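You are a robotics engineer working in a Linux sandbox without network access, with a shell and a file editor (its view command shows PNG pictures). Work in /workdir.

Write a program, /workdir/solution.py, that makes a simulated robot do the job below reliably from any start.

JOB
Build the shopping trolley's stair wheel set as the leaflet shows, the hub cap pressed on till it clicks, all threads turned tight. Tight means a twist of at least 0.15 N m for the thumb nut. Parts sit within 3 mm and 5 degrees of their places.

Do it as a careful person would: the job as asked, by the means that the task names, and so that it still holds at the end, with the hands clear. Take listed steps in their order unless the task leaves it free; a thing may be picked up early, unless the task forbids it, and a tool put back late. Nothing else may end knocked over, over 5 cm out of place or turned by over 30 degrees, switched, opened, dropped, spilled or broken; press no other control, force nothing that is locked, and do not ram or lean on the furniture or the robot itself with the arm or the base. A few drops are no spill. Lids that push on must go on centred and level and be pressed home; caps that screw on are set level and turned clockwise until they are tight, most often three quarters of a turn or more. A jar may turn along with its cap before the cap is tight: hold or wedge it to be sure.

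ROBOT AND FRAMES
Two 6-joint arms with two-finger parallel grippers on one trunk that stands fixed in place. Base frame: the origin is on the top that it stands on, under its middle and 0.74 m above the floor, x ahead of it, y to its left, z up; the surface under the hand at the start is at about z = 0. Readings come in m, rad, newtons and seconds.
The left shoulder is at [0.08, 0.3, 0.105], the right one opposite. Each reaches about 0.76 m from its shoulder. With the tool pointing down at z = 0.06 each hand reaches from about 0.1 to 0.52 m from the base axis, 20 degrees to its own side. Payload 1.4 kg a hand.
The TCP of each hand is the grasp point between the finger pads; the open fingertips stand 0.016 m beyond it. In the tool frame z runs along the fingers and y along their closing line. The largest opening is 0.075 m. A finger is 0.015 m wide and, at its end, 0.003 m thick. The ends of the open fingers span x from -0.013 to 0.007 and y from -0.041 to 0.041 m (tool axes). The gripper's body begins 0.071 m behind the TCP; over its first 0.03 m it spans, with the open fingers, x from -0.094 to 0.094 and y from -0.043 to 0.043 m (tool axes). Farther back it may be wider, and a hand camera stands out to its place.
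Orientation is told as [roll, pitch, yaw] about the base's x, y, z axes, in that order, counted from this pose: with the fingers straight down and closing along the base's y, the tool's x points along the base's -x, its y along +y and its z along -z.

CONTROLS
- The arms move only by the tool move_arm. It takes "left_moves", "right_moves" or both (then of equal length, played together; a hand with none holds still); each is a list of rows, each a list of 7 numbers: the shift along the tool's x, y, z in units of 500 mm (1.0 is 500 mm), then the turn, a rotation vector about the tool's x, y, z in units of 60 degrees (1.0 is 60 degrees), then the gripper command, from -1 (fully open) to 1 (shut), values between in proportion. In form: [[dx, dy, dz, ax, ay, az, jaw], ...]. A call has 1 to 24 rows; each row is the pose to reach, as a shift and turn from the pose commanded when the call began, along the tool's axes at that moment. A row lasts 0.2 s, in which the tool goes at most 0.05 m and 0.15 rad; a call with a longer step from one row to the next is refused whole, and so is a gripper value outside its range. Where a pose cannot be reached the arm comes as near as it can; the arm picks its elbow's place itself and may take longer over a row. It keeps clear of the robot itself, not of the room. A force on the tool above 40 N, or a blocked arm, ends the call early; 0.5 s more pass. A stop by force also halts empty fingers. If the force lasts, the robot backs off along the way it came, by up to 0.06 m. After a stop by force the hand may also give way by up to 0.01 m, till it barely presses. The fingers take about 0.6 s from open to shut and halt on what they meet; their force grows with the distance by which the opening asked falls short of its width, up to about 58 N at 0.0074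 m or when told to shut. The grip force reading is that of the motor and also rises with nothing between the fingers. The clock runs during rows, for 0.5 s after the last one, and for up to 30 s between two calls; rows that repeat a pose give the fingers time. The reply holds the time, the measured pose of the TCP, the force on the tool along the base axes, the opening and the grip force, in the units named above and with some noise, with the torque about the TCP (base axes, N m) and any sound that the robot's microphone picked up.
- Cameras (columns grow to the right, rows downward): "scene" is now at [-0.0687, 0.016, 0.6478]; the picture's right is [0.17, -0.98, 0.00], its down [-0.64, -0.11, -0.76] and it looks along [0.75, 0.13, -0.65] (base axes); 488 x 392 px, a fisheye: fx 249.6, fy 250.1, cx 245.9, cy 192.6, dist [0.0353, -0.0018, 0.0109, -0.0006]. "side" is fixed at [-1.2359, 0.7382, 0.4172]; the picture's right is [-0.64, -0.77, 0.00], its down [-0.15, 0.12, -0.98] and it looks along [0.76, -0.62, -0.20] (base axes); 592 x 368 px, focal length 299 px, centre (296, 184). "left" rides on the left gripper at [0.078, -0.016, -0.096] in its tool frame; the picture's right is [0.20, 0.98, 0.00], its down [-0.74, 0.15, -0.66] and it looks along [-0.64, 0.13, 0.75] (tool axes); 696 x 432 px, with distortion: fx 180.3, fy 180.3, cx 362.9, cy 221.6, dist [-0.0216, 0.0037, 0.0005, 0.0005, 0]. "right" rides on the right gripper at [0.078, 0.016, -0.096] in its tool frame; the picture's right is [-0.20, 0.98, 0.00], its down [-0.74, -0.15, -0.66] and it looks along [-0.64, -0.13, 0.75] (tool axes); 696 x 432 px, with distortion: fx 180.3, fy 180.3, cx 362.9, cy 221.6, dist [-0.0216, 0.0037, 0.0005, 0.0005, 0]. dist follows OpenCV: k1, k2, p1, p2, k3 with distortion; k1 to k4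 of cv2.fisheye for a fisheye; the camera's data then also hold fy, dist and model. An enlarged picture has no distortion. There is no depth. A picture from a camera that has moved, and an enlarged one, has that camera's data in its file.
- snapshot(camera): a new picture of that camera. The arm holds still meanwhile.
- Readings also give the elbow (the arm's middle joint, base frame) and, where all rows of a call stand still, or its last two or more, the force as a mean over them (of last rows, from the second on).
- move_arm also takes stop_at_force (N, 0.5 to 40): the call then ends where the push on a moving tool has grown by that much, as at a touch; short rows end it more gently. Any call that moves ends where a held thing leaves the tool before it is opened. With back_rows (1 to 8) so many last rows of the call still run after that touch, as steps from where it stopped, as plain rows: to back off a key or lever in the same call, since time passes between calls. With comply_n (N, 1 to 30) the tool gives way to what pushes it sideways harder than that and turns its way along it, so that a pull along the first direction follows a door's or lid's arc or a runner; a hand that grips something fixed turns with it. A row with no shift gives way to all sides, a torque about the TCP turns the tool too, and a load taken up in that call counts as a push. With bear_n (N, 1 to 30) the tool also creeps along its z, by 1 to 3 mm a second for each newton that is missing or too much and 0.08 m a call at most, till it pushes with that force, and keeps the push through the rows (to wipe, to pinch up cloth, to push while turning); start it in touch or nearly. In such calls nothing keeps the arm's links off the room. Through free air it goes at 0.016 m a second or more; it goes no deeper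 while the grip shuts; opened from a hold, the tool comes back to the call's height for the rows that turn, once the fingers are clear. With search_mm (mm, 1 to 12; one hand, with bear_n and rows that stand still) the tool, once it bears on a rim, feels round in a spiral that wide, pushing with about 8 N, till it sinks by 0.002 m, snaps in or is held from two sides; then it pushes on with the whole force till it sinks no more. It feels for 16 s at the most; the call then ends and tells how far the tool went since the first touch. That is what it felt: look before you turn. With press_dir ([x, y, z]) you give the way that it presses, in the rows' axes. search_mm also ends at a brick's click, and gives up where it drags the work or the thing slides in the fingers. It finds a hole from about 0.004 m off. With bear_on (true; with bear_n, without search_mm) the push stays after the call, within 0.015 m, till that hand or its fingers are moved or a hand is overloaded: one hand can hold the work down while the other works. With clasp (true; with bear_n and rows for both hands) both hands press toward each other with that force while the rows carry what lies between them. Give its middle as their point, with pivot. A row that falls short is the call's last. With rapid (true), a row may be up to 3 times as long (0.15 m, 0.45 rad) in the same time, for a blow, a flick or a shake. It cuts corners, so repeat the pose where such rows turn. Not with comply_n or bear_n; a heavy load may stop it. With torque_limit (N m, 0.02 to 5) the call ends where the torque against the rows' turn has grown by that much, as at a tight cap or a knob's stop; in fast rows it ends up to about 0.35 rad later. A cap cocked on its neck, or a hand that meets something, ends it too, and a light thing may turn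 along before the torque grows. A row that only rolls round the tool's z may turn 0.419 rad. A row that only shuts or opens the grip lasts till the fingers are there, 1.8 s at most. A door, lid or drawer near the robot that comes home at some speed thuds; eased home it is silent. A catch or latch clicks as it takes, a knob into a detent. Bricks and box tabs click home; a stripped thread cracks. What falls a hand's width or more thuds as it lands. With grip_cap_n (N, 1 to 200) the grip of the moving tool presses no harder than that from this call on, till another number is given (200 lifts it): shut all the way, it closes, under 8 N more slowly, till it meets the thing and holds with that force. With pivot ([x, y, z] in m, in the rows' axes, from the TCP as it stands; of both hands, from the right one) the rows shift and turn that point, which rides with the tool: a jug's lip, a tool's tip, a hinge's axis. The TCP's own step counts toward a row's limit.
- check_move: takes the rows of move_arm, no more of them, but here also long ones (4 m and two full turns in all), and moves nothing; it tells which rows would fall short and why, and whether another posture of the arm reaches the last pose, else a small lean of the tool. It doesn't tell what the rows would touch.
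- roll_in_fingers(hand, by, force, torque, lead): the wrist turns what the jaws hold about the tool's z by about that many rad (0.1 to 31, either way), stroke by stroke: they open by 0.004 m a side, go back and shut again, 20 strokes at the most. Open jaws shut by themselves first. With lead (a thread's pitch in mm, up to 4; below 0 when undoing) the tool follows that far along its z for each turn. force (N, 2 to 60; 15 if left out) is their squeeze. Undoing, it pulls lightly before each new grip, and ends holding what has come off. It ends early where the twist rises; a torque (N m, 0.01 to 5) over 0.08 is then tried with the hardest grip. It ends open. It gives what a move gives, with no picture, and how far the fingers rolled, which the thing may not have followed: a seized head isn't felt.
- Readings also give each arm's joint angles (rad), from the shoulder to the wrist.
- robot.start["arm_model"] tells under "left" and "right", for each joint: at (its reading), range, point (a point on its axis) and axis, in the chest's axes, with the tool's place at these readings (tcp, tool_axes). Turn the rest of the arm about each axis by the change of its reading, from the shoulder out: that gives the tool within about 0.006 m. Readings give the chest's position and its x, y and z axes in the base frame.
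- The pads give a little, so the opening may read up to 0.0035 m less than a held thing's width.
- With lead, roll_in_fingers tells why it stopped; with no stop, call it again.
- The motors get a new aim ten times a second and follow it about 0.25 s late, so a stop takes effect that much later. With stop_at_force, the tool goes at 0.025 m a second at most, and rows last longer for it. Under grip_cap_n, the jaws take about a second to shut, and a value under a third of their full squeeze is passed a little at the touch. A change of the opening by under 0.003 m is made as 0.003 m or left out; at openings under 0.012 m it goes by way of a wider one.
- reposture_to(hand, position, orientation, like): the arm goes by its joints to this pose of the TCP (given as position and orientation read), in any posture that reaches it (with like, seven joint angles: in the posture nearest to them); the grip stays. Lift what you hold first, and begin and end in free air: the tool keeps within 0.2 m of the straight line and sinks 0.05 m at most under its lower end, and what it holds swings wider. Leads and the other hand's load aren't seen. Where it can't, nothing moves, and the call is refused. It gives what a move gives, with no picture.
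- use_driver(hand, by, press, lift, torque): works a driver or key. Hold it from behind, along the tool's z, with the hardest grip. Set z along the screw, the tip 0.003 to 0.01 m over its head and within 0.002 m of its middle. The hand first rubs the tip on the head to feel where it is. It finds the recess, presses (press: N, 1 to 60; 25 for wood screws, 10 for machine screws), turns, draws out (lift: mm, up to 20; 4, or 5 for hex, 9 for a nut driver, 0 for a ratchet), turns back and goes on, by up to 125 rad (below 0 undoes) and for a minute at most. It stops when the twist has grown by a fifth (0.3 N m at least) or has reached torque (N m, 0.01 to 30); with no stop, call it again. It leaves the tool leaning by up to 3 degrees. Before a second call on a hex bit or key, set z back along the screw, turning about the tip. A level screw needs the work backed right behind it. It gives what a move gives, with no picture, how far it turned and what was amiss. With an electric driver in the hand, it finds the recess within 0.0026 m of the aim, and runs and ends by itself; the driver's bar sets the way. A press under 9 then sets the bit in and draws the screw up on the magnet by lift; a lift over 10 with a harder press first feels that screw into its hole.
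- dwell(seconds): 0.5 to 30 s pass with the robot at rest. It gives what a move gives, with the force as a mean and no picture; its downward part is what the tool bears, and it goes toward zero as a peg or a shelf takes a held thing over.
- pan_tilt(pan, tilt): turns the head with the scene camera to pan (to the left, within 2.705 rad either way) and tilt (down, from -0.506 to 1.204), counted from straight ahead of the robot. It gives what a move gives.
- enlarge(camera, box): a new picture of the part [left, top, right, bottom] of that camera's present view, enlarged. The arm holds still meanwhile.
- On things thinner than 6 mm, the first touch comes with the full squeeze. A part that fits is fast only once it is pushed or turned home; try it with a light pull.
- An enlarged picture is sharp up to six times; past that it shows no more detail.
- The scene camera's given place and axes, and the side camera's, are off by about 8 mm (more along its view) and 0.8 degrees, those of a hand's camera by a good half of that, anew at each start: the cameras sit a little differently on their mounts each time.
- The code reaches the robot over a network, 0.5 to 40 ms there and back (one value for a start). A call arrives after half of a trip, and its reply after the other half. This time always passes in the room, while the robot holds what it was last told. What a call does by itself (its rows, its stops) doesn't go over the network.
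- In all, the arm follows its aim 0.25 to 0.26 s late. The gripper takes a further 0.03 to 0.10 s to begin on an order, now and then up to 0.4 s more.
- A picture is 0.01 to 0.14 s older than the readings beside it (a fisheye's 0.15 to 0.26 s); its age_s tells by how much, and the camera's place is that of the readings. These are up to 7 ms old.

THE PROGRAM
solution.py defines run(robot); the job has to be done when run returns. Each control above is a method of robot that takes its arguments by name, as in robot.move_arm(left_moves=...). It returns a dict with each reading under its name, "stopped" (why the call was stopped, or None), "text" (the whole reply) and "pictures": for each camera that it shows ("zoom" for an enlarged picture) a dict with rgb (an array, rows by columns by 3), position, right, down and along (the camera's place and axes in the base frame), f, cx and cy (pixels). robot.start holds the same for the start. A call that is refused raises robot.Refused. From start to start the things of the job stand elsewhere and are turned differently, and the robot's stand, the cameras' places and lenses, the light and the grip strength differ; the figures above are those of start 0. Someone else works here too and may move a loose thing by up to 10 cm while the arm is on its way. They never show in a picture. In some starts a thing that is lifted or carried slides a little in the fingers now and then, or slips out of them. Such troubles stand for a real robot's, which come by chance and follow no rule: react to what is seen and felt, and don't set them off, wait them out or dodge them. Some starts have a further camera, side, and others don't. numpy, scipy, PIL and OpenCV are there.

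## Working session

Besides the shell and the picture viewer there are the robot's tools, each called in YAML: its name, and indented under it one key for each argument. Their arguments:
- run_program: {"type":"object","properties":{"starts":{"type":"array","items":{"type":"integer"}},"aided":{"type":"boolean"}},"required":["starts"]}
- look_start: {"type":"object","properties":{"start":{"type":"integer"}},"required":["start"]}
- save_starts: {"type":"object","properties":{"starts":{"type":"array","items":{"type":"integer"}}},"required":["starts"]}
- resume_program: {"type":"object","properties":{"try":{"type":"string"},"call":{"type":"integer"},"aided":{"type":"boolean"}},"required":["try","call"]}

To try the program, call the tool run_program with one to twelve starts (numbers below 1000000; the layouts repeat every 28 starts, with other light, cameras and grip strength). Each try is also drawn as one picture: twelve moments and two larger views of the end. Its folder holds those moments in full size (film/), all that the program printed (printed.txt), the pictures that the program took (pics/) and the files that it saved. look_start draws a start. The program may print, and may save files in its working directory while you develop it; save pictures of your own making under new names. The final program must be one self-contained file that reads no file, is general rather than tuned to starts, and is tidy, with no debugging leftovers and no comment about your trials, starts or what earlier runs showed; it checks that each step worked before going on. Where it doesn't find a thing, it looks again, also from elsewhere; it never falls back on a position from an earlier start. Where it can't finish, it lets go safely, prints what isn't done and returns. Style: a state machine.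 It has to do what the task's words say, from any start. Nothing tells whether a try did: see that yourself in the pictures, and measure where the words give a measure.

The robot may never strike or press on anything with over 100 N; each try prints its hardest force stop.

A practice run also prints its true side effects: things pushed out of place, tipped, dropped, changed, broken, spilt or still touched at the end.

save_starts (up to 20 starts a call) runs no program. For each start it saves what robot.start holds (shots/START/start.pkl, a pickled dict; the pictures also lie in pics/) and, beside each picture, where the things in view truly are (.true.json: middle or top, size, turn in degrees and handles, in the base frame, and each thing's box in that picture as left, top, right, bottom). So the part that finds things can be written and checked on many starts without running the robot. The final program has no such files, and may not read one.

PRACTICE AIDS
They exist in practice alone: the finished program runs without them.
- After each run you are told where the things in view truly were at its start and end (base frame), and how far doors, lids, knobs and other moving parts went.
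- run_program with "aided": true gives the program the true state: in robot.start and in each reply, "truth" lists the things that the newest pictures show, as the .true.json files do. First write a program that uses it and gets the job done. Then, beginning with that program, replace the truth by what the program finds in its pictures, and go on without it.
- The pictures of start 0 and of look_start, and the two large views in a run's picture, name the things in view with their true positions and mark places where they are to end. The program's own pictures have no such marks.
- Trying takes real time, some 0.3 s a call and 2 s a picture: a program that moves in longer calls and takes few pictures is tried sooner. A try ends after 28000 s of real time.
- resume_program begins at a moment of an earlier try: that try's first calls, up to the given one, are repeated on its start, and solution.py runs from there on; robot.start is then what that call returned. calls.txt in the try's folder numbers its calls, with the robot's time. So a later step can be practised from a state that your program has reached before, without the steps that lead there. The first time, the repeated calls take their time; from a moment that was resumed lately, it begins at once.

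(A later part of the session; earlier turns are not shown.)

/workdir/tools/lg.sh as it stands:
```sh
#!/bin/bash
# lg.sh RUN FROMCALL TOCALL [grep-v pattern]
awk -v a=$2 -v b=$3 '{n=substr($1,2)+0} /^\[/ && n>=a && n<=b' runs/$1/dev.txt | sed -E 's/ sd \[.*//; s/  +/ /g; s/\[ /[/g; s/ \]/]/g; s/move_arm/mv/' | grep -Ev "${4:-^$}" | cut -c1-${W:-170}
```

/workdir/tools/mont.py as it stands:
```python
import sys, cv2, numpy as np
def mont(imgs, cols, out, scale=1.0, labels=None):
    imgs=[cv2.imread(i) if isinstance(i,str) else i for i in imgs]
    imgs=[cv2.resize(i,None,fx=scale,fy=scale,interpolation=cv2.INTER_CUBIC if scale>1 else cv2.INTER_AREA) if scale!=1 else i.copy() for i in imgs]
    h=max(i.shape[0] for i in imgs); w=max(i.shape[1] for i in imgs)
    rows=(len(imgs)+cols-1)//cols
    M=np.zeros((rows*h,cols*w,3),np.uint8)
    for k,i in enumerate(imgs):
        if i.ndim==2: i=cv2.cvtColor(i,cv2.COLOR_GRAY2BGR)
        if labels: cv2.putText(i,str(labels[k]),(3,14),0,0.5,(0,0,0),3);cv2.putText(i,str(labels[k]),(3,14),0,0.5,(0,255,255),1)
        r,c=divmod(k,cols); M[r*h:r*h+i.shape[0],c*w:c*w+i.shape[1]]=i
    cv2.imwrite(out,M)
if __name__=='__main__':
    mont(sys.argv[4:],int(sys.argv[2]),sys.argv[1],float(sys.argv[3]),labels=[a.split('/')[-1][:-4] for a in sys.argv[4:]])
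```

run_program:
  starts: [140,141,142,143,144,145,146,157,161,165]
  aided: true

```text
start 140: the program ran to its end; ended at 426 s after 390 calls; force stops 0; side effects: none; picture: runs/032_start140/film.png
truly, at the start (base frame, m): axle plate middle [0.265, 0.342, 0.032], turned -99.0 degrees; spacer tube middle [0.121, 0.052, 0.033], turned 166.0 degrees; brass bush middle [0.157, 0.197, 0.033], turned 166.0 degrees; trolley wheel middle [0.134, 0.43, 0.02], turned 164.0 degrees; brass bush middle [0.145, 0.151, 0.033], turned 166.0 degrees; trolley wheel middle [0.229, 0.543, 0.02], turned 179.0 degrees; brass bush middle [0.134, 0.104, 0.033], turned 166.0 degrees; trolley wheel middle [0.454, 0.572, 0.02], turned -164.0 degrees; outer plate middle [0.349, 0.152, 0.01], turned -88.0 degrees; thumb nut middle [0.409, 0.379, 0.009], turned -166.0 degrees; thumb nut middle [0.368, 0.426, 0.009], turned -178.0 degrees; thumb nut middle [0.328, 0.475, 0.009], turned 157.0 degrees; hub cap middle [0.335, 0.037, 0.008], turned -156.0 degrees; centre post middle [0.42, -0.305, 0.04], turned 180.0 degrees; flan mould middle [0.35, -0.26, 0.025], turned 180.0 degrees; carrying knob middle [0.43, -0.22, 0.011], turned -180.0 degrees
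truly, at the end (base frame, m): axle plate middle [0.266, 0.347, 0.032], turned -84.0 degrees; spacer tube middle [0.251, 0.345, 0.028], turned -107.0 degrees; brass bush middle [0.216, 0.394, 0.028], turned -136.0 degrees; trolley wheel middle [0.134, 0.43, 0.02], turned 164.0 degrees; brass bush middle [0.226, 0.291, 0.028], turned -123.0 degrees; trolley wheel middle [0.229, 0.543, 0.02], turned 179.0 degrees; brass bush middle [0.311, 0.351, 0.028], turned 23.0 degrees; trolley wheel middle [0.454, 0.572, 0.02], turned -164.0 degrees; outer plate middle [0.349, 0.152, 0.01], turned -88.0 degrees; thumb nut middle [0.409, 0.379, 0.009], turned -166.0 degrees; thumb nut middle [0.368, 0.426, 0.009], turned -178.0 degrees; thumb nut middle [0.328, 0.475, 0.009], turned 157.0 degrees; hub cap middle [0.335, 0.037, 0.008], turned -156.0 degrees; peg board middle [0.129, 0.125, 0.012], turned -103.0 degrees; leaflet middle [0.58, 0.189, 0.133], turned -81.0 degrees; centre post middle [0.42, -0.305, 0.04], turned 180.0 degrees
In 'bring': DEV DROP.
In 'grasp': something is in the left hand's way.
Traceback (most recent call last):
  File "solution.py", line 2070, in run
    _D.job = job = Job(P); job.run(job.survey)
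                           ~~~~~~~^^^^^^^^^^^^
  File "solution.py", line 1399, in run
    state = _dev_step(self, state)
  File "solution.py", line 2043, in _dev_step
    return state()
  File "solution.py", line 2094, in choose
    if _dropped and not any(t.kind.lies or t.kind.stand and not t.on_peg for t in self.loose) and not self.missing() and self.todo[0][0] is TROLLEY_WHEEL: raise _Spent("stop")
                                                                                                                                                           ^^^^^^^^^^^^^^^^^^^^
<run_path>._Spent: stop

start 141: the program ran to its end; ended at 303 s after 287 calls; force stops 0; side effects: none; picture: runs/032_start141/film.png
truly, at the start (base frame, m): axle plate middle [0.242, 0.314, 0.032], turned -98.0 degrees; spacer tube middle [0.13, -0.002, 0.033], turned 162.0 degrees; brass bush middle [0.175, 0.141, 0.033], turned 162.0 degrees; trolley wheel middle [0.164, 0.472, 0.02], turned 146.0 degrees; brass bush middle [0.161, 0.095, 0.033], turned 162.0 degrees; trolley wheel middle [0.277, 0.491, 0.02], turned -177.0 degrees; brass bush middle [0.146, 0.049, 0.033], turned 162.0 degrees; trolley wheel middle [0.291, 0.599, 0.02], turned 167.0 degrees; outer plate middle [0.316, 0.123, 0.01], turned -82.0 degrees; thumb nut middle [0.359, 0.464, 0.009], turned 173.0 degrees; thumb nut middle [0.351, 0.328, 0.009], turned -150.0 degrees; thumb nut middle [0.332, 0.419, 0.009], turned -167.0 degrees; hub cap middle [0.475, 0.034, 0.008], turned -172.0 degrees; centre post middle [0.42, -0.305, 0.04], turned 180.0 degrees; flan mould middle [0.35, -0.26, 0.025], turned 180.0 degrees; carrying knob middle [0.43, -0.22, 0.011], turned -180.0 degrees
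truly, at the end (base frame, m): axle plate middle [0.265, 0.285, 0.032], turned -97.0 degrees; spacer tube middle [0.25, 0.287, 0.028], turned -126.0 degrees; brass bush middle [0.227, 0.342, 0.028], turned -132.0 degrees; trolley wheel middle [0.164, 0.472, 0.02], turned 146.0 degrees; brass bush middle [0.214, 0.239, 0.028], turned -140.0 degrees; trolley wheel middle [0.277, 0.491, 0.02], turned -177.0 degrees; brass bush middle [0.159, 0.084, 0.019], turned -91.0 degrees; trolley wheel middle [0.291, 0.599, 0.02], turned 167.0 degrees; outer plate middle [0.316, 0.123, 0.01], turned -82.0 degrees; thumb nut middle [0.359, 0.464, 0.009], turned 173.0 degrees; thumb nut middle [0.351, 0.328, 0.009], turned -150.0 degrees; thumb nut middle [0.332, 0.419, 0.009], turned -167.0 degrees; hub cap middle [0.475, 0.034, 0.008], turned -172.0 degrees; leaflet middle [0.578, 0.299, 0.133], turned -97.0 degrees; centre post middle [0.42, -0.305, 0.04], turned 180.0 degrees; flan mould middle [0.35, -0.26, 0.025], turned 180.0 degrees
In 'bring': DEV DROP.
In 'approach': there is no room to take the fallen brass bush.
In 'approach': there is no room to take the fallen brass bush.
In 'approach': there is no room to take the fallen brass bush.
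In 'approach': there is no room to take the fallen brass bush.
In 'approach': there is no room to take the fallen brass bush.
In 'approach': there is no room to take the fallen brass bush.
Not done: one brass bush is not put on.
Not done: one wheel is not put on.
Not done: one wheel is not put on.
Not done: one wheel is not put on.
Not done: one outer plate is not put on.
Not done: one thumb nut is not put on.
Not done: one thumb nut is not put on.
Not done: one thumb nut is not put on.
Not done: one hub cap is not put on.

start 142: the program ran to its end; ended at 400 s after 365 calls; force stops 0; side effects: none; picture: runs/032_start142/film.png
truly, at the start (base frame, m): axle plate middle [0.308, 0.09, 0.032], turned -76.0 degrees; spacer tube middle [0.258, -0.225, 0.033], turned -148.0 degrees; brass bush middle [0.177, -0.098, 0.033], turned -148.0 degrees; trolley wheel middle [0.174, 0.236, 0.02], turned -155.0 degrees; brass bush middle [0.203, -0.139, 0.033], turned -148.0 degrees; trolley wheel middle [0.183, 0.403, 0.02], turned -159.0 degrees; brass bush middle [0.229, -0.179, 0.033], turned -148.0 degrees; trolley wheel middle [0.312, 0.375, 0.02], turned 165.0 degrees; outer plate middle [0.371, -0.086, 0.01], turned -87.0 degrees; thumb nut middle [0.319, 0.269, 0.009], turned 148.0 degrees; thumb nut middle [0.304, 0.219, 0.009], turned 165.0 degrees; thumb nut middle [0.376, 0.27, 0.009], turned 176.0 degrees; hub cap middle [0.346, -0.218, 0.008], turned -168.0 degrees; flan mould middle [0.35, -0.37, 0.025], turned 180.0 degrees; carrying knob middle [0.43, -0.42, 0.011], turned -180.0 degrees; flan mould middle [0.26, -0.37, 0.025], turned 180.0 degrees
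truly, at the end (base frame, m): axle plate middle [0.312, 0.085, 0.032], turned -76.0 degrees; spacer tube middle [0.298, 0.081, 0.028], turned -121.0 degrees; brass bush middle [0.356, 0.095, 0.028], turned -179.0 degrees; trolley wheel middle [0.174, 0.236, 0.02], turned -155.0 degrees; brass bush middle [0.256, 0.124, 0.028], turned -118.0 degrees; trolley wheel middle [0.183, 0.403, 0.02], turned -159.0 degrees; brass bush middle [0.281, 0.024, 0.028], turned 166.0 degrees; trolley wheel middle [0.312, 0.375, 0.02], turned 165.0 degrees; outer plate middle [0.371, -0.086, 0.01], turned -87.0 degrees; thumb nut middle [0.319, 0.269, 0.009], turned 148.0 degrees; thumb nut middle [0.304, 0.219, 0.009], turned 165.0 degrees; thumb nut middle [0.376, 0.27, 0.009], turned 176.0 degrees; hub cap middle [0.346, -0.218, 0.008], turned -168.0 degrees; peg board middle [0.217, -0.164, 0.012], turned -58.0 degrees; leaflet middle [0.592, 0.076, 0.133], turned -79.0 degrees; flan mould middle [0.26, -0.37, 0.025], turned 180.0 degrees
In 'bring': DEV DROP.
Traceback (most recent call last):
  File "solution.py", line 2070, in run
    _D.job = job = Job(P); job.run(job.survey)
                           ~~~~~~~^^^^^^^^^^^^
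  File "solution.py", line 1399, in run
    state = _dev_step(self, state)
  File "solution.py", line 2043, in _dev_step
    return state()
  File "solution.py", line 2094, in choose
    if _dropped and not any(t.kind.lies or t.kind.stand and not t.on_peg for t in self.loose) and not self.missing() and self.todo[0][0] is TROLLEY_WHEEL: raise _Spent("stop")
                                                                                                                                                           ^^^^^^^^^^^^^^^^^^^^
<run_path>._Spent: stop

start 143: the program ran to its end; ended at 406 s after 374 calls; force stops 0; side effects: none; picture: runs/032_start143/film.png
truly, at the start (base frame, m): axle plate middle [0.329, 0.292, 0.032], turned -99.0 degrees; spacer tube middle [0.094, 0.023, 0.033], turned 145.0 degrees; brass bush middle [0.18, 0.146, 0.033], turned 145.0 degrees; trolley wheel middle [0.155, 0.465, 0.02], turned 158.0 degrees; brass bush middle [0.153, 0.107, 0.033], turned 145.0 degrees; trolley wheel middle [0.181, 0.614, 0.02], turned -175.0 degrees; brass bush middle [0.125, 0.068, 0.033], turned 145.0 degrees; trolley wheel middle [0.281, 0.448, 0.02], turned -175.0 degrees; outer plate middle [0.321, 0.112, 0.01], turned -112.0 degrees; thumb nut middle [0.366, 0.484, 0.009], turned 171.0 degrees; thumb nut middle [0.364, 0.398, 0.009], turned -175.0 degrees; thumb nut middle [0.421, 0.401, 0.009], turned -151.0 degrees; hub cap middle [0.446, 0.087, 0.008], turned -150.0 degrees; centre post middle [0.42, -0.305, 0.04], turned 180.0 degrees; flan mould middle [0.35, -0.26, 0.025], turned 180.0 degrees; carrying knob middle [0.43, -0.22, 0.011], turned -180.0 degrees
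truly, at the end (base frame, m): axle plate middle [0.328, 0.293, 0.032], turned -98.0 degrees; spacer tube middle [0.313, 0.296, 0.028], turned 176.0 degrees; brass bush middle [0.291, 0.35, 0.028], turned -150.0 degrees; trolley wheel middle [0.155, 0.465, 0.02], turned 158.0 degrees; brass bush middle [0.276, 0.248, 0.028], turned -160.0 degrees; trolley wheel middle [0.181, 0.614, 0.02], turned -175.0 degrees; brass bush middle [0.373, 0.286, 0.028], turned 166.0 degrees; trolley wheel middle [0.281, 0.448, 0.02], turned -175.0 degrees; outer plate middle [0.321, 0.112, 0.01], turned -112.0 degrees; thumb nut middle [0.366, 0.484, 0.009], turned 171.0 degrees; thumb nut middle [0.364, 0.398, 0.009], turned -175.0 degrees; thumb nut middle [0.421, 0.401, 0.009], turned -151.0 degrees; hub cap middle [0.446, 0.087, 0.008], turned -150.0 degrees; leaflet middle [0.589, 0.362, 0.133], turned -99.0 degrees; peg board middle [0.135, 0.082, 0.012], turned -125.0 degrees; centre post middle [0.42, -0.305, 0.04], turned 180.0 degrees
In 'bring': DEV DROP.
Traceback (most recent call last):
  File "solution.py", line 2070, in run
    _D.job = job = Job(P); job.run(job.survey)
                           ~~~~~~~^^^^^^^^^^^^
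  File "solution.py", line 1399, in run
    state = _dev_step(self, state)
  File "solution.py", line 2043, in _dev_step
    return state()
  File "solution.py", line 2094, in choose
    if _dropped and not any(t.kind.lies or t.kind.stand and not t.on_peg for t in self.loose) and not self.missing() and self.todo[0][0] is TROLLEY_WHEEL: raise _Spent("stop")
                                                                                                                                                           ^^^^^^^^^^^^^^^^^^^^
<run_path>._Spent: stop

start 144: the program ran to its end; ended at 325 s after 304 calls; force stops 0; side effects: none; picture: runs/032_start144/film.png
truly, at the start (base frame, m): axle plate middle [0.241, 0.31, 0.032], turned -79.0 degrees; spacer tube middle [0.111, 0.008, 0.033], turned 163.0 degrees; brass bush middle [0.155, 0.152, 0.033], turned 163.0 degrees; trolley wheel middle [0.255, 0.454, 0.02], turned 154.0 degrees; brass bush middle [0.141, 0.106, 0.033], turned 163.0 degrees; trolley wheel middle [0.176, 0.582, 0.02], turned -150.0 degrees; brass bush middle [0.127, 0.06, 0.033], turned 163.0 degrees; trolley wheel middle [0.462, 0.565, 0.02], turned 160.0 degrees; outer plate middle [0.362, 0.141, 0.01], turned -100.0 degrees; thumb nut middle [0.378, 0.489, 0.009], turned -149.0 degrees; thumb nut middle [0.34, 0.441, 0.009], turned 169.0 degrees; thumb nut middle [0.414, 0.335, 0.009], turned 175.0 degrees; hub cap middle [0.383, -0.024, 0.008], turned -162.0 degrees; centre post middle [0.42, -0.305, 0.04], turned 180.0 degrees; flan mould middle [0.35, -0.26, 0.025], turned 180.0 degrees; carrying knob middle [0.43, -0.22, 0.011], turned -180.0 degrees
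truly, at the end (base frame, m): axle plate middle [0.276, 0.321, 0.032], turned -85.0 degrees; spacer tube middle [0.261, 0.32, 0.028], turned -108.0 degrees; brass bush middle [0.321, 0.326, 0.028], turned -132.0 degrees; trolley wheel middle [0.255, 0.454, 0.02], turned 154.0 degrees; brass bush middle [0.227, 0.369, 0.028], turned -104.0 degrees; trolley wheel middle [0.176, 0.582, 0.02], turned -150.0 degrees; brass bush middle [0.236, 0.266, 0.028], turned -155.0 degrees; trolley wheel middle [0.462, 0.565, 0.02], turned 160.0 degrees; outer plate middle [0.362, 0.141, 0.01], turned -100.0 degrees; thumb nut middle [0.378, 0.489, 0.009], turned -149.0 degrees; thumb nut middle [0.34, 0.441, 0.009], turned 169.0 degrees; thumb nut middle [0.414, 0.335, 0.009], turned 175.0 degrees; hub cap middle [0.383, -0.024, 0.008], turned -162.0 degrees; peg board middle [0.132, 0.077, 0.012], turned -107.0 degrees; leaflet middle [0.564, 0.267, 0.133], turned -86.0 degrees; centre post middle [0.42, -0.305, 0.04], turned 180.0 degrees
In 'bring': DEV DROP.
Traceback (most recent call last):
  File "solution.py", line 2070, in run
    _D.job = job = Job(P); job.run(job.survey)
                           ~~~~~~~^^^^^^^^^^^^
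  File "solution.py", line 1399, in run
    state = _dev_step(self, state)
  File "solution.py", line 2043, in _dev_step
    return state()
  File "solution.py", line 2094, in choose
    if _dropped and not any(t.kind.lies or t.kind.stand and not t.on_peg for t in self.loose) and not self.missing() and self.todo[0][0] is TROLLEY_WHEEL: raise _Spent("stop")
                                                                                                                                                           ^^^^^^^^^^^^^^^^^^^^
<run_path>._Spent: stop

start 145: the program ran to its end; ended at 519 s after 488 calls; force stops 0; side effects: none; picture: runs/032_start145/film.png
truly, at the start (base frame, m): axle plate middle [0.26, 0.314, 0.032], turned -86.0 degrees; spacer tube middle [0.262, 0.021, 0.033], turned 178.0 degrees; brass bush middle [0.266, 0.171, 0.033], turned 178.0 degrees; trolley wheel middle [0.261, 0.44, 0.02], turned -176.0 degrees; brass bush middle [0.265, 0.123, 0.033], turned 178.0 degrees; trolley wheel middle [0.149, 0.601, 0.02], turned 151.0 degrees; brass bush middle [0.264, 0.075, 0.033], turned 178.0 degrees; trolley wheel middle [0.36, 0.556, 0.02], turned 149.0 degrees; outer plate middle [0.377, 0.103, 0.01], turned -82.0 degrees; thumb nut middle [0.399, 0.343, 0.009], turned -164.0 degrees; thumb nut middle [0.41, 0.278, 0.009], turned 145.0 degrees; thumb nut middle [0.38, 0.438, 0.009], turned 158.0 degrees; hub cap middle [0.306, -0.055, 0.008], turned -170.0 degrees; centre post middle [0.42, -0.305, 0.04], turned 180.0 degrees; flan mould middle [0.35, -0.26, 0.025], turned 180.0 degrees; carrying knob middle [0.43, -0.22, 0.011], turned -180.0 degrees
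truly, at the end (base frame, m): axle plate middle [0.261, 0.314, 0.032], turned -86.0 degrees; spacer tube middle [0.245, 0.313, 0.028], turned -125.0 degrees; trolley wheel middle [0.261, 0.44, 0.02], turned -176.0 degrees; brass bush middle [0.219, 0.258, 0.028], turned -30.0 degrees; trolley wheel middle [0.149, 0.601, 0.02], turned 151.0 degrees; brass bush middle [0.212, 0.362, 0.028], turned -112.0 degrees; trolley wheel middle [0.36, 0.556, 0.02], turned 149.0 degrees; outer plate middle [0.377, 0.103, 0.01], turned -82.0 degrees; thumb nut middle [0.399, 0.343, 0.009], turned -164.0 degrees; thumb nut middle [0.41, 0.278, 0.009], turned 145.0 degrees; thumb nut middle [0.38, 0.438, 0.009], turned 158.0 degrees; hub cap middle [0.306, -0.055, 0.008], turned -170.0 degrees; peg board middle [0.264, 0.093, 0.012], turned -92.0 degrees; leaflet middle [0.583, 0.322, 0.133], turned -84.0 degrees; centre post middle [0.42, -0.305, 0.04], turned 180.0 degrees; flan mould middle [0.35, -0.26, 0.025], turned 180.0 degrees
In 'bring': DEV DROP.
In 'grasp': something is in the left hand's way.
In 'grasp': something is in the left hand's way.
In 'grasp': something is in the left hand's way.
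In 'grasp': something is in the left hand's way.
In 'grasp': something is in the left hand's way.
Traceback (most recent call last):
  File "solution.py", line 2070, in run
    _D.job = job = Job(P); job.run(job.survey)
                           ~~~~~~~^^^^^^^^^^^^
  File "solution.py", line 1399, in run
    state = _dev_step(self, state)
  File "solution.py", line 2043, in _dev_step
    return state()
  File "solution.py", line 2094, in choose
    if _dropped and not any(t.kind.lies or t.kind.stand and not t.on_peg for t in self.loose) and not self.missing() and self.todo[0][0] is TROLLEY_WHEEL: raise _Spent("stop")
                                                                                                                                                           ^^^^^^^^^^^^^^^^^^^^
<run_path>._Spent: stop

start 146: the program ran to its end; ended at 393 s after 369 calls; force stops 0; side effects: none; picture: runs/032_start146/film.png
truly, at the start (base frame, m): axle plate middle [0.343, 0.195, 0.032], turned -97.0 degrees; spacer tube middle [0.103, 0.005, 0.033], turned 169.0 degrees; brass bush middle [0.131, 0.153, 0.033], turned 169.0 degrees; trolley wheel middle [0.168, 0.383, 0.02], turned -179.0 degrees; brass bush middle [0.122, 0.106, 0.033], turned 169.0 degrees; trolley wheel middle [0.125, 0.496, 0.02], turned 160.0 degrees; brass bush middle [0.113, 0.059, 0.033], turned 169.0 degrees; trolley wheel middle [0.316, 0.521, 0.02], turned -152.0 degrees; outer plate middle [0.262, 0.007, 0.01], turned -103.0 degrees; thumb nut middle [0.316, 0.388, 0.009], turned -159.0 degrees; thumb nut middle [0.26, 0.348, 0.009], turned -151.0 degrees; thumb nut middle [0.409, 0.316, 0.009], turned 164.0 degrees; hub cap middle [0.436, 0.018, 0.008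], turned 170.0 degrees; flan mould middle [0.35, -0.27, 0.025], turned 180.0 degrees; carrying knob middle [0.43, -0.32, 0.011], turned -180.0 degrees; flan mould middle [0.35, -0.36, 0.025], turned 180.0 degrees
truly, at the end (base frame, m): axle plate middle [0.342, 0.197, 0.032], turned -96.0 degrees; spacer tube middle [0.326, 0.198, 0.028], turned -130.0 degrees; brass bush middle [0.386, 0.192, 0.028], turned 112.0 degrees; trolley wheel middle [0.168, 0.383, 0.02], turned -179.0 degrees; brass bush middle [0.303, 0.253, 0.028], turned -149.0 degrees; trolley wheel middle [0.125, 0.496, 0.02], turned 160.0 degrees; brass bush middle [0.291, 0.15, 0.028], turned -145.0 degrees; trolley wheel middle [0.316, 0.521, 0.02], turned -152.0 degrees; outer plate middle [0.262, 0.007, 0.01], turned -103.0 degrees; thumb nut middle [0.316, 0.388, 0.009], turned -159.0 degrees; thumb nut middle [0.26, 0.348, 0.009], turned -151.0 degrees; thumb nut middle [0.409, 0.316, 0.009], turned 164.0 degrees; hub cap middle [0.436, 0.018, 0.008], turned 170.0 degrees; leaflet middle [0.589, 0.332, 0.133], turned -98.0 degrees; peg board middle [0.117, 0.077, 0.012], turned -101.0 degrees; flan mould middle [0.35, -0.27, 0.025], turned 180.0 degrees
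In 'bring': DEV DROP.
In 'grasp': something is in the left hand's way.
Traceback (most recent call last):
  File "solution.py", line 2070, in run
    _D.job = job = Job(P); job.run(job.survey)
                           ~~~~~~~^^^^^^^^^^^^
  File "solution.py", line 1399, in run
    state = _dev_step(self, state)
  File "solution.py", line 2043, in _dev_step
    return state()
  File "solution.py", line 2094, in choose
    if _dropped and not any(t.kind.lies or t.kind.stand and not t.on_peg for t in self.loose) and not self.missing() and self.todo[0][0] is TROLLEY_WHEEL: raise _Spent("stop")
                                                                                                                                                           ^^^^^^^^^^^^^^^^^^^^
<run_path>._Spent: stop

start 157: the program ran to its end; ended at 364 s after 339 calls; force stops 0; side effects: none; picture: runs/032_start157/film.png
truly, at the start (base frame, m): axle plate middle [0.301, -0.203, 0.032], turned -99.0 degrees; spacer tube middle [0.252, -0.531, 0.033], turned -164.0 degrees; brass bush middle [0.21, -0.387, 0.033], turned -164.0 degrees; trolley wheel middle [0.131, -0.061, 0.02], turned -160.0 degrees; brass bush middle [0.223, -0.433, 0.033], turned -164.0 degrees; trolley wheel middle [0.26, 0.077, 0.02], turned 168.0 degrees; brass bush middle [0.237, -0.479, 0.033], turned -164.0 degrees; trolley wheel middle [0.372, 0.045, 0.02], turned 168.0 degrees; outer plate middle [0.376, -0.383, 0.01], turned -81.0 degrees; thumb nut middle [0.43, -0.106, 0.009], turned -170.0 degrees; thumb nut middle [0.285, -0.021, 0.009], turned 178.0 degrees; thumb nut middle [0.317, -0.08, 0.009], turned 157.0 degrees; hub cap middle [0.359, -0.494, 0.008], turned -169.0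 degrees; flan mould middle [0.26, -0.67, 0.025], turned 180.0 degrees; flan mould middle [0.26, -0.76, 0.025], turned 180.0 degrees; flan mould middle [0.35, -0.67, 0.025], turned 180.0 degrees
truly, at the end (base frame, m): axle plate middle [0.302, -0.203, 0.032], turned -100.0 degrees; spacer tube middle [0.288, -0.2, 0.028], turned -91.0 degrees; brass bush middle [0.266, -0.144, 0.028], turned -100.0 degrees; trolley wheel middle [0.131, -0.061, 0.02], turned -160.0 degrees; brass bush middle [0.249, -0.247, 0.028], turned -110.0 degrees; trolley wheel middle [0.26, 0.077, 0.02], turned 168.0 degrees; brass bush middle [0.347, -0.211, 0.028], turned 140.0 degrees; trolley wheel middle [0.372, 0.045, 0.02], turned 168.0 degrees; outer plate middle [0.376, -0.383, 0.01], turned -81.0 degrees; thumb nut middle [0.43, -0.106, 0.009], turned -170.0 degrees; thumb nut middle [0.285, -0.021, 0.009], turned 178.0 degrees; thumb nut middle [0.317, -0.08, 0.009], turned 157.0 degrees; hub cap middle [0.359, -0.494, 0.008], turned -169.0 degrees; leaflet middle [0.589, -0.16, 0.133], turned -85.0 degrees; peg board middle [0.231, -0.462, 0.012], turned -74.0 degrees
In 'bring': DEV DROP.
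Traceback (most recent call last):
  File "solution.py", line 2070, in run
    _D.job = job = Job(P); job.run(job.survey)
                           ~~~~~~~^^^^^^^^^^^^
  File "solution.py", line 1399, in run
    state = _dev_step(self, state)
  File "solution.py", line 2043, in _dev_step
    return state()
  File "solution.py", line 2094, in choose
    if _dropped and not any(t.kind.lies or t.kind.stand and not t.on_peg for t in self.loose) and not self.missing() and self.todo[0][0] is TROLLEY_WHEEL: raise _Spent("stop")
                                                                                                                                                           ^^^^^^^^^^^^^^^^^^^^
<run_path>._Spent: stop

start 161: the program ran to its end; ended at 388 s after 376 calls; force stops 0; side effects: none; picture: runs/032_start161/film.png
truly, at the start (base frame, m): axle plate middle [0.23, 0.189, 0.032], turned -69.0 degrees; spacer tube middle [0.11, -0.098, 0.033], turned 146.0 degrees; brass bush middle [0.193, 0.027, 0.033], turned 146.0 degrees; trolley wheel middle [0.242, 0.374, 0.02], turned -163.0 degrees; brass bush middle [0.167, -0.013, 0.033], turned 146.0 degrees; trolley wheel middle [0.242, 0.507, 0.02], turned 170.0 degrees; brass bush middle [0.14, -0.053, 0.033], turned 146.0 degrees; trolley wheel middle [0.357, 0.497, 0.02], turned 166.0 degrees; outer plate middle [0.403, 0.016, 0.01], turned -81.0 degrees; thumb nut middle [0.444, 0.258, 0.009], turned 163.0 degrees; thumb nut middle [0.321, 0.359, 0.009], turned 176.0 degrees; thumb nut middle [0.395, 0.275, 0.009], turned -165.0 degrees; hub cap middle [0.433, -0.119, 0.008], turned 145.0 degrees; flan mould middle [0.35, -0.27, 0.025], turned 180.0 degrees; carrying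 knob middle [0.43, -0.32, 0.011], turned -180.0 degrees; flan mould middle [0.35, -0.36, 0.025], turned 180.0 degrees
truly, at the end (base frame, m): axle plate middle [0.233, 0.18, 0.032], turned -110.0 degrees; spacer tube middle [0.218, 0.186, 0.028], turned -177.0 degrees; brass bush middle [0.275, 0.165, 0.028], turned 180.0 degrees; trolley wheel middle [0.242, 0.374, 0.02], turned -163.0 degrees; brass bush middle [0.173, 0.146, 0.028], turned -99.0 degrees; trolley wheel middle [0.242, 0.507, 0.02], turned 170.0 degrees; brass bush middle [0.208, 0.244, 0.028], turned -158.0 degrees; trolley wheel middle [0.357, 0.497, 0.02], turned 166.0 degrees; outer plate middle [0.403, 0.016, 0.01], turned -81.0 degrees; thumb nut middle [0.444, 0.258, 0.009], turned 163.0 degrees; thumb nut middle [0.321, 0.359, 0.009], turned 176.0 degrees; thumb nut middle [0.395, 0.275, 0.009], turned -165.0 degrees; hub cap middle [0.433, -0.119, 0.008], turned 145.0 degrees; peg board middle [0.151, -0.038, 0.012], turned -123.0 degrees; flan mould middle [0.35, -0.27, 0.025], turned 180.0 degrees; flan mould middle [0.35, -0.36, 0.025], turned 180.0 degrees
In 'bring': DEV DROP.
Traceback (most recent call last):
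  File "solution.py", line 2070, in run
    _D.job = job = Job(P); job.run(job.survey)
                           ~~~~~~~^^^^^^^^^^^^
  File "solution.py", line 1399, in run
    state = _dev_step(self, state)
  File "solution.py", line 2043, in _dev_step
    return state()
  File "solution.py", line 2094, in choose
    if _dropped and not any(t.kind.lies or t.kind.stand and not t.on_peg for t in self.loose) and not self.missing() and self.todo[0][0] is TROLLEY_WHEEL: raise _Spent("stop")
                                                                                                                                                           ^^^^^^^^^^^^^^^^^^^^
<run_path>._Spent: stop

start 165: the program ran to its end; ended at 346 s after 347 calls; force stops 0; side effects: none; picture: runs/032_start165/film.png
truly, at the start (base frame, m): axle plate middle [0.305, 0.171, 0.032], turned -88.0 degrees; spacer tube middle [0.186, 0.029, 0.033], turned -146.0 degrees; brass bush middle [0.102, 0.153, 0.033], turned -146.0 degrees; trolley wheel middle [0.253, 0.375, 0.02], turned 153.0 degrees; brass bush middle [0.129, 0.113, 0.033], turned -146.0 degrees; trolley wheel middle [0.225, 0.488, 0.02], turned 165.0 degrees; brass bush middle [0.156, 0.074, 0.033], turned -146.0 degrees; trolley wheel middle [0.446, 0.479, 0.02], turned -172.0 degrees; outer plate middle [0.306, 0.016, 0.01], turned -96.0 degrees; thumb nut middle [0.365, 0.35, 0.009], turned 160.0 degrees; thumb nut middle [0.421, 0.21, 0.009], turned 162.0 degrees; thumb nut middle [0.452, 0.304, 0.009], turned 145.0 degrees; hub cap middle [0.432, -0.064, 0.008], turned 157.0 degrees; flan mould middle [0.35, -0.27, 0.025], turned 180.0 degrees; carrying knob middle [0.43, -0.32, 0.011],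 turned -180.0 degrees; flan mould middle [0.35, -0.36, 0.025], turned 180.0 degrees
truly, at the end (base frame, m): axle plate middle [0.306, 0.168, 0.032], turned -103.0 degrees; spacer tube middle [0.29, 0.172, 0.028], turned -110.0 degrees; brass bush middle [0.349, 0.159, 0.028], turned -115.0 degrees; trolley wheel middle [0.253, 0.375, 0.02], turned 153.0 degrees; brass bush middle [0.098, 0.101, 0.007], turned 30.0 degrees; trolley wheel middle [0.225, 0.488, 0.02], turned 165.0 degrees; brass bush middle [0.273, 0.229, 0.028], turned -116.0 degrees; trolley wheel middle [0.446, 0.479, 0.02], turned -172.0 degrees; outer plate middle [0.306, 0.016, 0.01], turned -96.0 degrees; thumb nut middle [0.365, 0.35, 0.009], turned 160.0 degrees; thumb nut middle [0.421, 0.21, 0.009], turned 162.0 degrees; thumb nut middle [0.452, 0.304, 0.009], turned 145.0 degrees; hub cap middle [0.432, -0.064, 0.008], turned 157.0 degrees; leaflet middle [0.611, 0.244, 0.133], turned -88.0 degrees; flan mould middle [0.35, -0.27, 0.025], turned 180.0 degrees; flan mould middle [0.35, -0.36, 0.025], turned 180.0 degrees
In 'bring': DEV DROP.
In 'stand_up': stopped in row 5 (left hand): the held thing left the tool; the commanded pose is now the measured one.
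In 'approach': there is no room to take the fallen brass bush.
In 'approach': there is no room to take the fallen brass bush.
In 'approach': there is no room to take the fallen brass bush.
In 'approach': there is no room to take the fallen brass bush.
In 'approach': there is no room to take the fallen brass bush.
In 'approach': there is no room to take the fallen brass bush.
Not done: one brass bush is not put on.
Not done: one wheel is not put on.
Not done: one wheel is not put on.
Not done: one wheel is not put on.
Not done: one outer plate is not put on.
Not done: one thumb nut is not put on.
Not done: one thumb nut is not put on.
Not done: one thumb nut is not put on.
Not done: one hub cap is not put on.
```

```bash
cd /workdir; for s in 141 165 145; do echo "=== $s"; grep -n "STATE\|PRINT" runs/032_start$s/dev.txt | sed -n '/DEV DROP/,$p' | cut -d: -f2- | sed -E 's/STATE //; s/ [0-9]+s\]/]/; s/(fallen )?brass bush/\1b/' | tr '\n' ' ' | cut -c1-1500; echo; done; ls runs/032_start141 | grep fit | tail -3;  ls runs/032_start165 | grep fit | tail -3
```

```text
=== 141
[245] PRINT In 'bring': DEV DROP. [245] recover b [250] choose b [250] search  [253] choose  [253] verify  [257] choose  [257] approach fallen b [257] PRINT In 'approach': there is no room to take the fallen b. [257] recover fallen b [262] choose fallen b [262] approach fallen b [262] PRINT In 'approach': there is no room to take the fallen b. [262] recover fallen b [267] choose fallen b [267] approach fallen b [267] PRINT In 'approach': there is no room to take the fallen b. [267] recover fallen b [272] choose fallen b [272] approach fallen b [272] PRINT In 'approach': there is no room to take the fallen b. [272] recover fallen b [277] choose fallen b [277] approach fallen b [277] PRINT In 'approach':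 there is no room to take the fallen b. [277] recover fallen b [282] choose fallen b [282] approach fallen b [282] PRINT In 'approach': there is no room to take the fallen b. [282] give_up fallen b [285] finish fallen b [287] PRINT Not done: one b is not put on. [287] PRINT Not done: one wheel is not put on. [287] PRINT Not done: one wheel is not put on. [287] PRINT Not done: one wheel is not put on. [287] PRINT Not done: one outer plate is not put on. [287] PRINT Not done: one thumb nut is not put on. [287] PRINT Not done: one thumb nut is not put on. [287] PRINT Not done: one thumb nut is not put on. [287] PRINT Not done: one hub cap is not put on. 

=== 165
[229] PRINT In 'bring': DEV DROP. [229] recover b [234] choose b [234] search  [237] choose  [237] verify  [237] choose  [237] verify  [241] choose  [241] approach b [248] grasp b [253] bring b [257] align b [262] enter b [265] push_home b [278] release b [280] inspect b [281] choose b [281] approach fallen b [287] grasp fallen b [293] bring fallen b [293] stand_up fallen b [305] PRINT In 'stand_up': stopped in row 5 (left hand): the held thing left the tool; the commanded pose is now the measured one. [305] recover fallen b [310] choose fallen b [310] search  [313] choose  [313] verify  [317] choose  [317] approach fallen b [317] PRINT In 'approach': there is no room to take the fallen b. [317] recover fallen b [322] choose fallen b [322] approach fallen b [322] PRINT In 'approach': there is no room to take the fallen b. [322] recover fallen b [327] choose fallen b [327] approach fallen b [327] PRINT In 'approach': there is no room to take the fallen b. [327] recover fallen b [332] choose fallen b [332] approach fallen b [332] PRINT In 'approach': there is no room to take the fallen b. [332] recover fallen b [337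] choose fallen b [337] approach fallen b [337] PRINT In 'approach': there is no room to take the fallen b. [337] recover fallen b [342] choose fallen b [342] approach fallen b [342] PRINT In 'approach': there is no room to take the fallen b. [342] give_up fallen b [345] finish fallen b [347] PRINT Not done: one b is not put on. [347] PRINT Not done: one wheel is not

=== 145
[252] PRINT In 'bring': DEV DROP. [252] recover b [257] choose b [257] search  [260] choose  [260] verify  [260] choose  [260] verify  [263] choose  [263] verify  [267] choose  [267] approach b [275] grasp b [280] bring b [285] align b [294] enter b [297] push_home b [309] release b [311] inspect b [312] choose b [312] approach fallen b [317] grasp fallen b [323] bring fallen b [323] stand_up fallen b [332] choose fallen b [332] approach fallen b [338] grasp fallen b [342] PRINT In 'grasp': something is in the left hand's way. [342] recover fallen b [347] choose fallen b [347] approach fallen b [354] grasp fallen b [359] PRINT In 'grasp': something is in the left hand's way. [359] recover fallen b [364] choose fallen b [364] approach fallen b [370] grasp fallen b [376] PRINT In 'grasp': something is in the left hand's way. [376] recover fallen b [381] choose fallen b [381] approach fallen b [386] grasp fallen b [390] PRINT In 'grasp': something is in the left hand's way. [390] recover fallen b [395] choose fallen b [395] approach fallen b [402] grasp fallen b [406] PRINT In 'grasp': something is in the left hand's way. [406] recover fallen b [411] choose fallen b [411] approach fallen b [420] grasp fallen b [430] bring fallen b [430] stand_up fallen b [440] choose b [440] approach b [454] grasp b [460] bring b [465] align b [470] enter b [473] push_home b [485] release b [487] inspect b [488] choose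 b 

fit112_c257.jpg
fit113_c257.jpg
fits.bin
fit142_c317.jpg
fit143_c317.jpg
fits.bin
```

```bash
cd /workdir && tools/lg.sh 032_start145 336 343; tools/lg.sh 032_start145 355 360 fit; tools/lg.sh 032_start145 420 431 fit; echo; tools/lg.sh 032_start165 293 306 "fit|check"; tools/lg.sh 032_start165 317 317; tools/lg.sh 032_start141 257 257; python3 tools/mont.py view/f032.png 2 0.8 runs/032_start141/fit112_c257.jpg runs/032_start165/fit142_c317.jpg $(ls runs/032_start145/fit*_c338.jpg | tail -1) $(ls runs/032_start145/fit*_c420.jpg | tail -1)
```

```text
[336 364s] fit 163 sight<sight_twice match 0.78 n 45 step [-1.2 -1.79 0.97 0. -1.39 -0.29]
[336 364s] fit 164 sight<sight_twice match 0.84 n 43 step [-2.86 -0.76 -10.81 0. 1.62 0.07]
[337 365s] mv 2 [189.9 162.6 38.9] F [-1.4, 0.3, 0.8] M [-0.01, 0.02, 0.04] w 31.9 0.1 
[338 365s] fit 165 sight<sight_twice match 0.85 n 47 step [0.03 -0.48 1.58 0. 0.3 0.03]
[338 365s] fit 166 sight<sight_twice match 0.88 n 45 step [-1.55 0.69 -10.61 -0. 1.29 -0.04]
[338 365s] part T(10,2,3.4|z-2 y39) grip 0.7392521003991592 -40.0
[338 365s] STATE grasp fallen brass bush
[339 366s] mv 4 [190.3 162. 22.6] F [-0.7, -0.9, 4.9] M [-0.47, 0.34, -0.11] w 31.9 0.0 
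[340 367s] mv 2 [190. 161.7 22.7] F [0.4, -0.7, 8.8] M [-0.42, 0.86, 0.26] w 31.9 0.2 
[341 368s] mv 2 [190. 161.7 22.5] F [-0.7, -1.8, 10.6] M [-0.61, 1.12, 0.3] w 31.9 0.0 
[342 369s] mv 2 [189.9 161.6 22.4] F [0.1, -2.6, 13.2] M [-0.67, 1.38, 0.44] w 31.9 0.1 
[342 369s] PRINT In 'grasp': something is in the left hand's way.
[342 369s] STATE recover fallen brass bush
[343 370s] mv 3 [190.1 161.6 22.9] F [0.1, -0.4, 3.5] M [-0.15, 0.17, 0.01] w 32.0 0.0 
[355 383s] mv 4 [190.6 160.8 22.9] F [-1.2, 0.5, 5.3] M [-0.52, 0.41, -0.05] w 31.9 0.0 
[356 384s] mv 2 [190. 160.6 22.8] F [1.8, -0.4, 5.7] M [-0.32, 0.65, 0.23] w 31.9 0.0 
[357 385s] mv 2 [190. 160.6 22.7] F [2.2, -2.7, 9.4] M [-0.56, 1.05, 0.31] w 31.9 0.0 
[358 386s] mv 2 [190.3 160.1 23.3] F [2.4, -2.1, 11.6] M [-0.58, 1.25, 0.4] w 31.7 0.0 
[359 387s] mv 2 [190.3 160.1 23.1] F [1.7, -3.0, 15.8] M [-0.7, 1.53, 0.41] w 31.6 0.0 
[359 387s] PRINT In 'grasp': something is in the left hand's way.
[359 387s] STATE recover fallen brass bush
[360 388s] mv 4 [191. 160.1 23.9] F [-0.6, 0.9, 0.6] M [0.03, 0.02, 0.06] w 32.0 0.0 
[420 451s] part T(9,0,3.9|z-2 y39) grip 0.7487688561239636 -40.0
[420 451s] STATE grasp fallen brass bush
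[421 452s] mv 4 [190.1 160.8 23.1] F [1.4, 0.5, 4.2] M [-0.21, 0.4, 0.14] w 31.9 0.0 
[422 453s] mv 2 [190. 161. 23.1] F [1.0, 2.1, 4.7] M [-0.29, 0.5, 0.04] w 31.9 0.2 
[423 454s] mv 2 [189.8 161. 23.2] F [2.3, -1.0, 6.6] M [-0.37, 0.72, 0.22] w 31.9 0.1 
[424 455s] mv 2 [189.7 161.1 23.3] F [0.9, 1.1, 8.4] M [-0.75, 0.62, -0.22] w 31.9 0.0 
[425 456s] mv 2 [189.4 161. 23.1] F [2.6, -1.4, 11.0] M [-0.58, 1.22, 0.32] w 31.7 0.1 
[426 457s] mv 2 [189.4 161. 23.1] F [2.6, -2.7, 11.1] M [-0.5, 1.23, 0.41] w 31.7 0.1 
[427 458s] mv 2 [189.4 160.8 23.] F [3.0, -3.1, 14.5] M [-0.71, 1.62, 0.55] w 31.6 0.0 
[428 459s] mv 1 {'grip_cap_n': 50} [188.9 161.1 23.3] F [1.0, -2.5, 15.0] M [-1.06, 1.48, 0.18] w 12.9 54.1 
[429 462s] mv 12 [189.4 161.6 55.3] F [-0.2, 0.5, -1.5] M [-0.01, 0.0, 0.01] w 12.9 53.9 
[430 462s] held [2.61 -0.1 26.95 0.34 138.53 0.45] moved [-0.94 -0.1 0.01]
[430 462s] STATE bring fallen brass bush
[430 462s] STATE stand_up fallen brass bush
[431 462s] clearing [160.8 -3.38 0. 0. 0. -71.62]

[293 299s] held [0.95 -0.03 16.41 -179.99 -0.48 -1.07] moved [-0.81 -0.03 0.05]
[293 299s] STATE bring fallen brass bush
[293 299s] STATE stand_up fallen brass bush
[304 299s] clearing [170.46 -32.24 0. -0. -0. -151.83]
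[305 302s] mv 22 [101.5 63.6 126.7] F [0.1, 0.0, -1.0] M [0.01, 0.01, 0.01] w 0.0 39.9 stopped in row 5 (left hand): the held thing left the tool; the commanded pose is n
[305 302s] PRINT In 'stand_up': stopped in row 5 (left hand): the held thing left the tool; the commanded pose is now the measured one.
[305 302s] STATE recover fallen brass bush
[306 303s] mv 2 [101.5 63.6 126.7] F [0.2, 0.9, -0.2] M [-0.01, -0.04, 0.02] w 0.0 38.8 
[317 311s] fit 142 sight<verify match 0.88 n 61 step [0.37 -0.09 0.7 0. 0.49 0.01]
[317 311s] fit 143 sight<verify match 0.88 n 61 step [-4.63 0.7 -10.35 -0. 0.01 -0.01]
[317 311s] verified True fallen brass bush T(3,-2,3.7|z-3 y120)
[317 311s] STATE choose 
[317 311s] STATE approach fallen brass bush
[317 311s] PRINT In 'approach': there is no room to take the fallen brass bush.
[317 311s] STATE recover fallen brass bush
[257 269s] fit 112 sight<verify match 0.72 n 41 step [-1.38 1.12 3.22 -0. 1.06 -3.05]
[257 269s] fit 113 sight<verify match 0.70 n 40 step [1.16 -1.9 -4.43 0. -7.49 0.61]
[257 269s] verified True fallen brass bush T(14,-4,-6.8|z10 y-1)
[257 269s] STATE choose 
[257 269s] STATE approach fallen brass bush
[257 269s] PRINT In 'approach': there is no room to take the fallen brass bush.
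[257 269s] STATE recover fallen brass bush
```

View /workdir/view/f032.png

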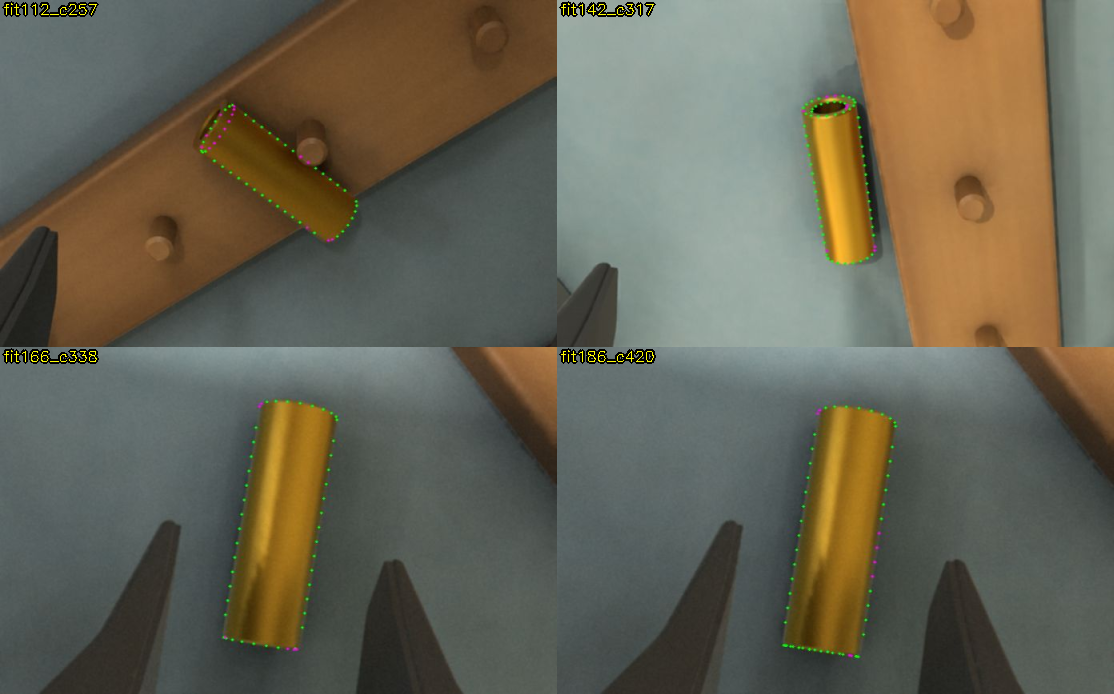

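```bash
cd /workdir && cat tools/dv.py; sed -n 90,130p tools/devtail.py | cut -c1-200
```

```text
import sys,json,pickle,glob; sys.path.insert(0,'/workdir'); sys.path.insert(0,'/workdir/tools')
from core import *
from mont import mont
np.set_printoptions(precision=2,suppress=True,linewidth=200)
def load(path,camera=None):
    j=json.load(open(path+'.json')); j['rgb']=cv2.imread(path+'.png')[...,::-1].copy(); return Picture(j,camera_frame(j) if camera is None else camera)
def overlay(p,body,pose,hiders=(),im=None,z=1):
    if im is None: im=cv2.resize(np.clip(p.rgb[...,::-1],0,255).astype(np.uint8),None,fx=z,fy=z,interpolation=cv2.INTER_CUBIC)
    P,Tn=visible_edges(placed(body,pose),p.eye,hiders); ok=p.shows(p.project(P)); P,Tn=P[ok],Tn[ok]
    if len(P):
        uv=p.project(P); sc=p.scale(P.mean(0)); g,w=p.nearest_edges(uv,p.normals(P,Tn),max(2,0.4*sc))
        for a,gg,ww in zip(uv,g,w): cv2.circle(im,tuple(np.round(((a+.5)*z-.5)*16).astype(int)),14,(0,255,0) if ww>0.3 and abs(gg)<max(1,0.2*sc) else (255,0,255),-1,cv2.LINE_AA,4)
    return im
import io,zlib,core
def loadbin(path):
    class U(pickle.Unpickler):
        def persistent_load(s,k): return None if k=='@robot' else getattr(core,k)
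    return U(io.BytesIO(zlib.decompress(open(path,'rb').read()))).load()
def fits(run):
    F=loadbin(run+'/fits.bin'); m=zooms(run)
    for f in F: f['path']=m.get(f['call'])
    return {f['k']:f for f in F}
def six(p): return offset_of(p)*[1,1,1,1/DEG,1/DEG,1/DEG]
def zooms(run):
    names=sorted(glob.glob(run+'/pics/*_zoom.png'),key=lambda n:int(n.split('/')[-1].split('_')[0]))
    calls=[int(l.split()[0]) for l in open(run+'/calls.txt') if 'enlarge' in l]
    return {c:n[:-4] for c,n in zip(calls[::-1],names[::-1])}
    for t in _D.truth:
        if t["name"] in names: log("  TRUTH", t["name"], t["centre"], "yaw", t["yaw"], "tilt", t["tilt"], t["foot_top_z"])
def run(robot):
    P = _Proxy(robot); _D.truth = robot.start.get("truth", [])
    try:
        if RESUME:
            job, name, _D.n = _loads(base64.b64decode(RESUME), P); job.rig.readings = robot.start if "left_position" in robot.start else job.rig.readings
            _D.job = job; job.run(getattr(job, globals().get("RESUME_STATE", name)))
        else:
            _D.job = job = Job(P); job.run(job.survey)
    except (Exception, _Spent):
        log(traceback.format_exc()); builtins.print(traceback.format_exc()[-900:])
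    finally:
        pickle.dump(_D.ck, open("ckpt.pkl", "wb")); open("fits.bin", "wb").write(_dumps(_FITS))
        log("cpu", time.process_time(), "real", time.time() - _T0, "calls", _D.used)
```

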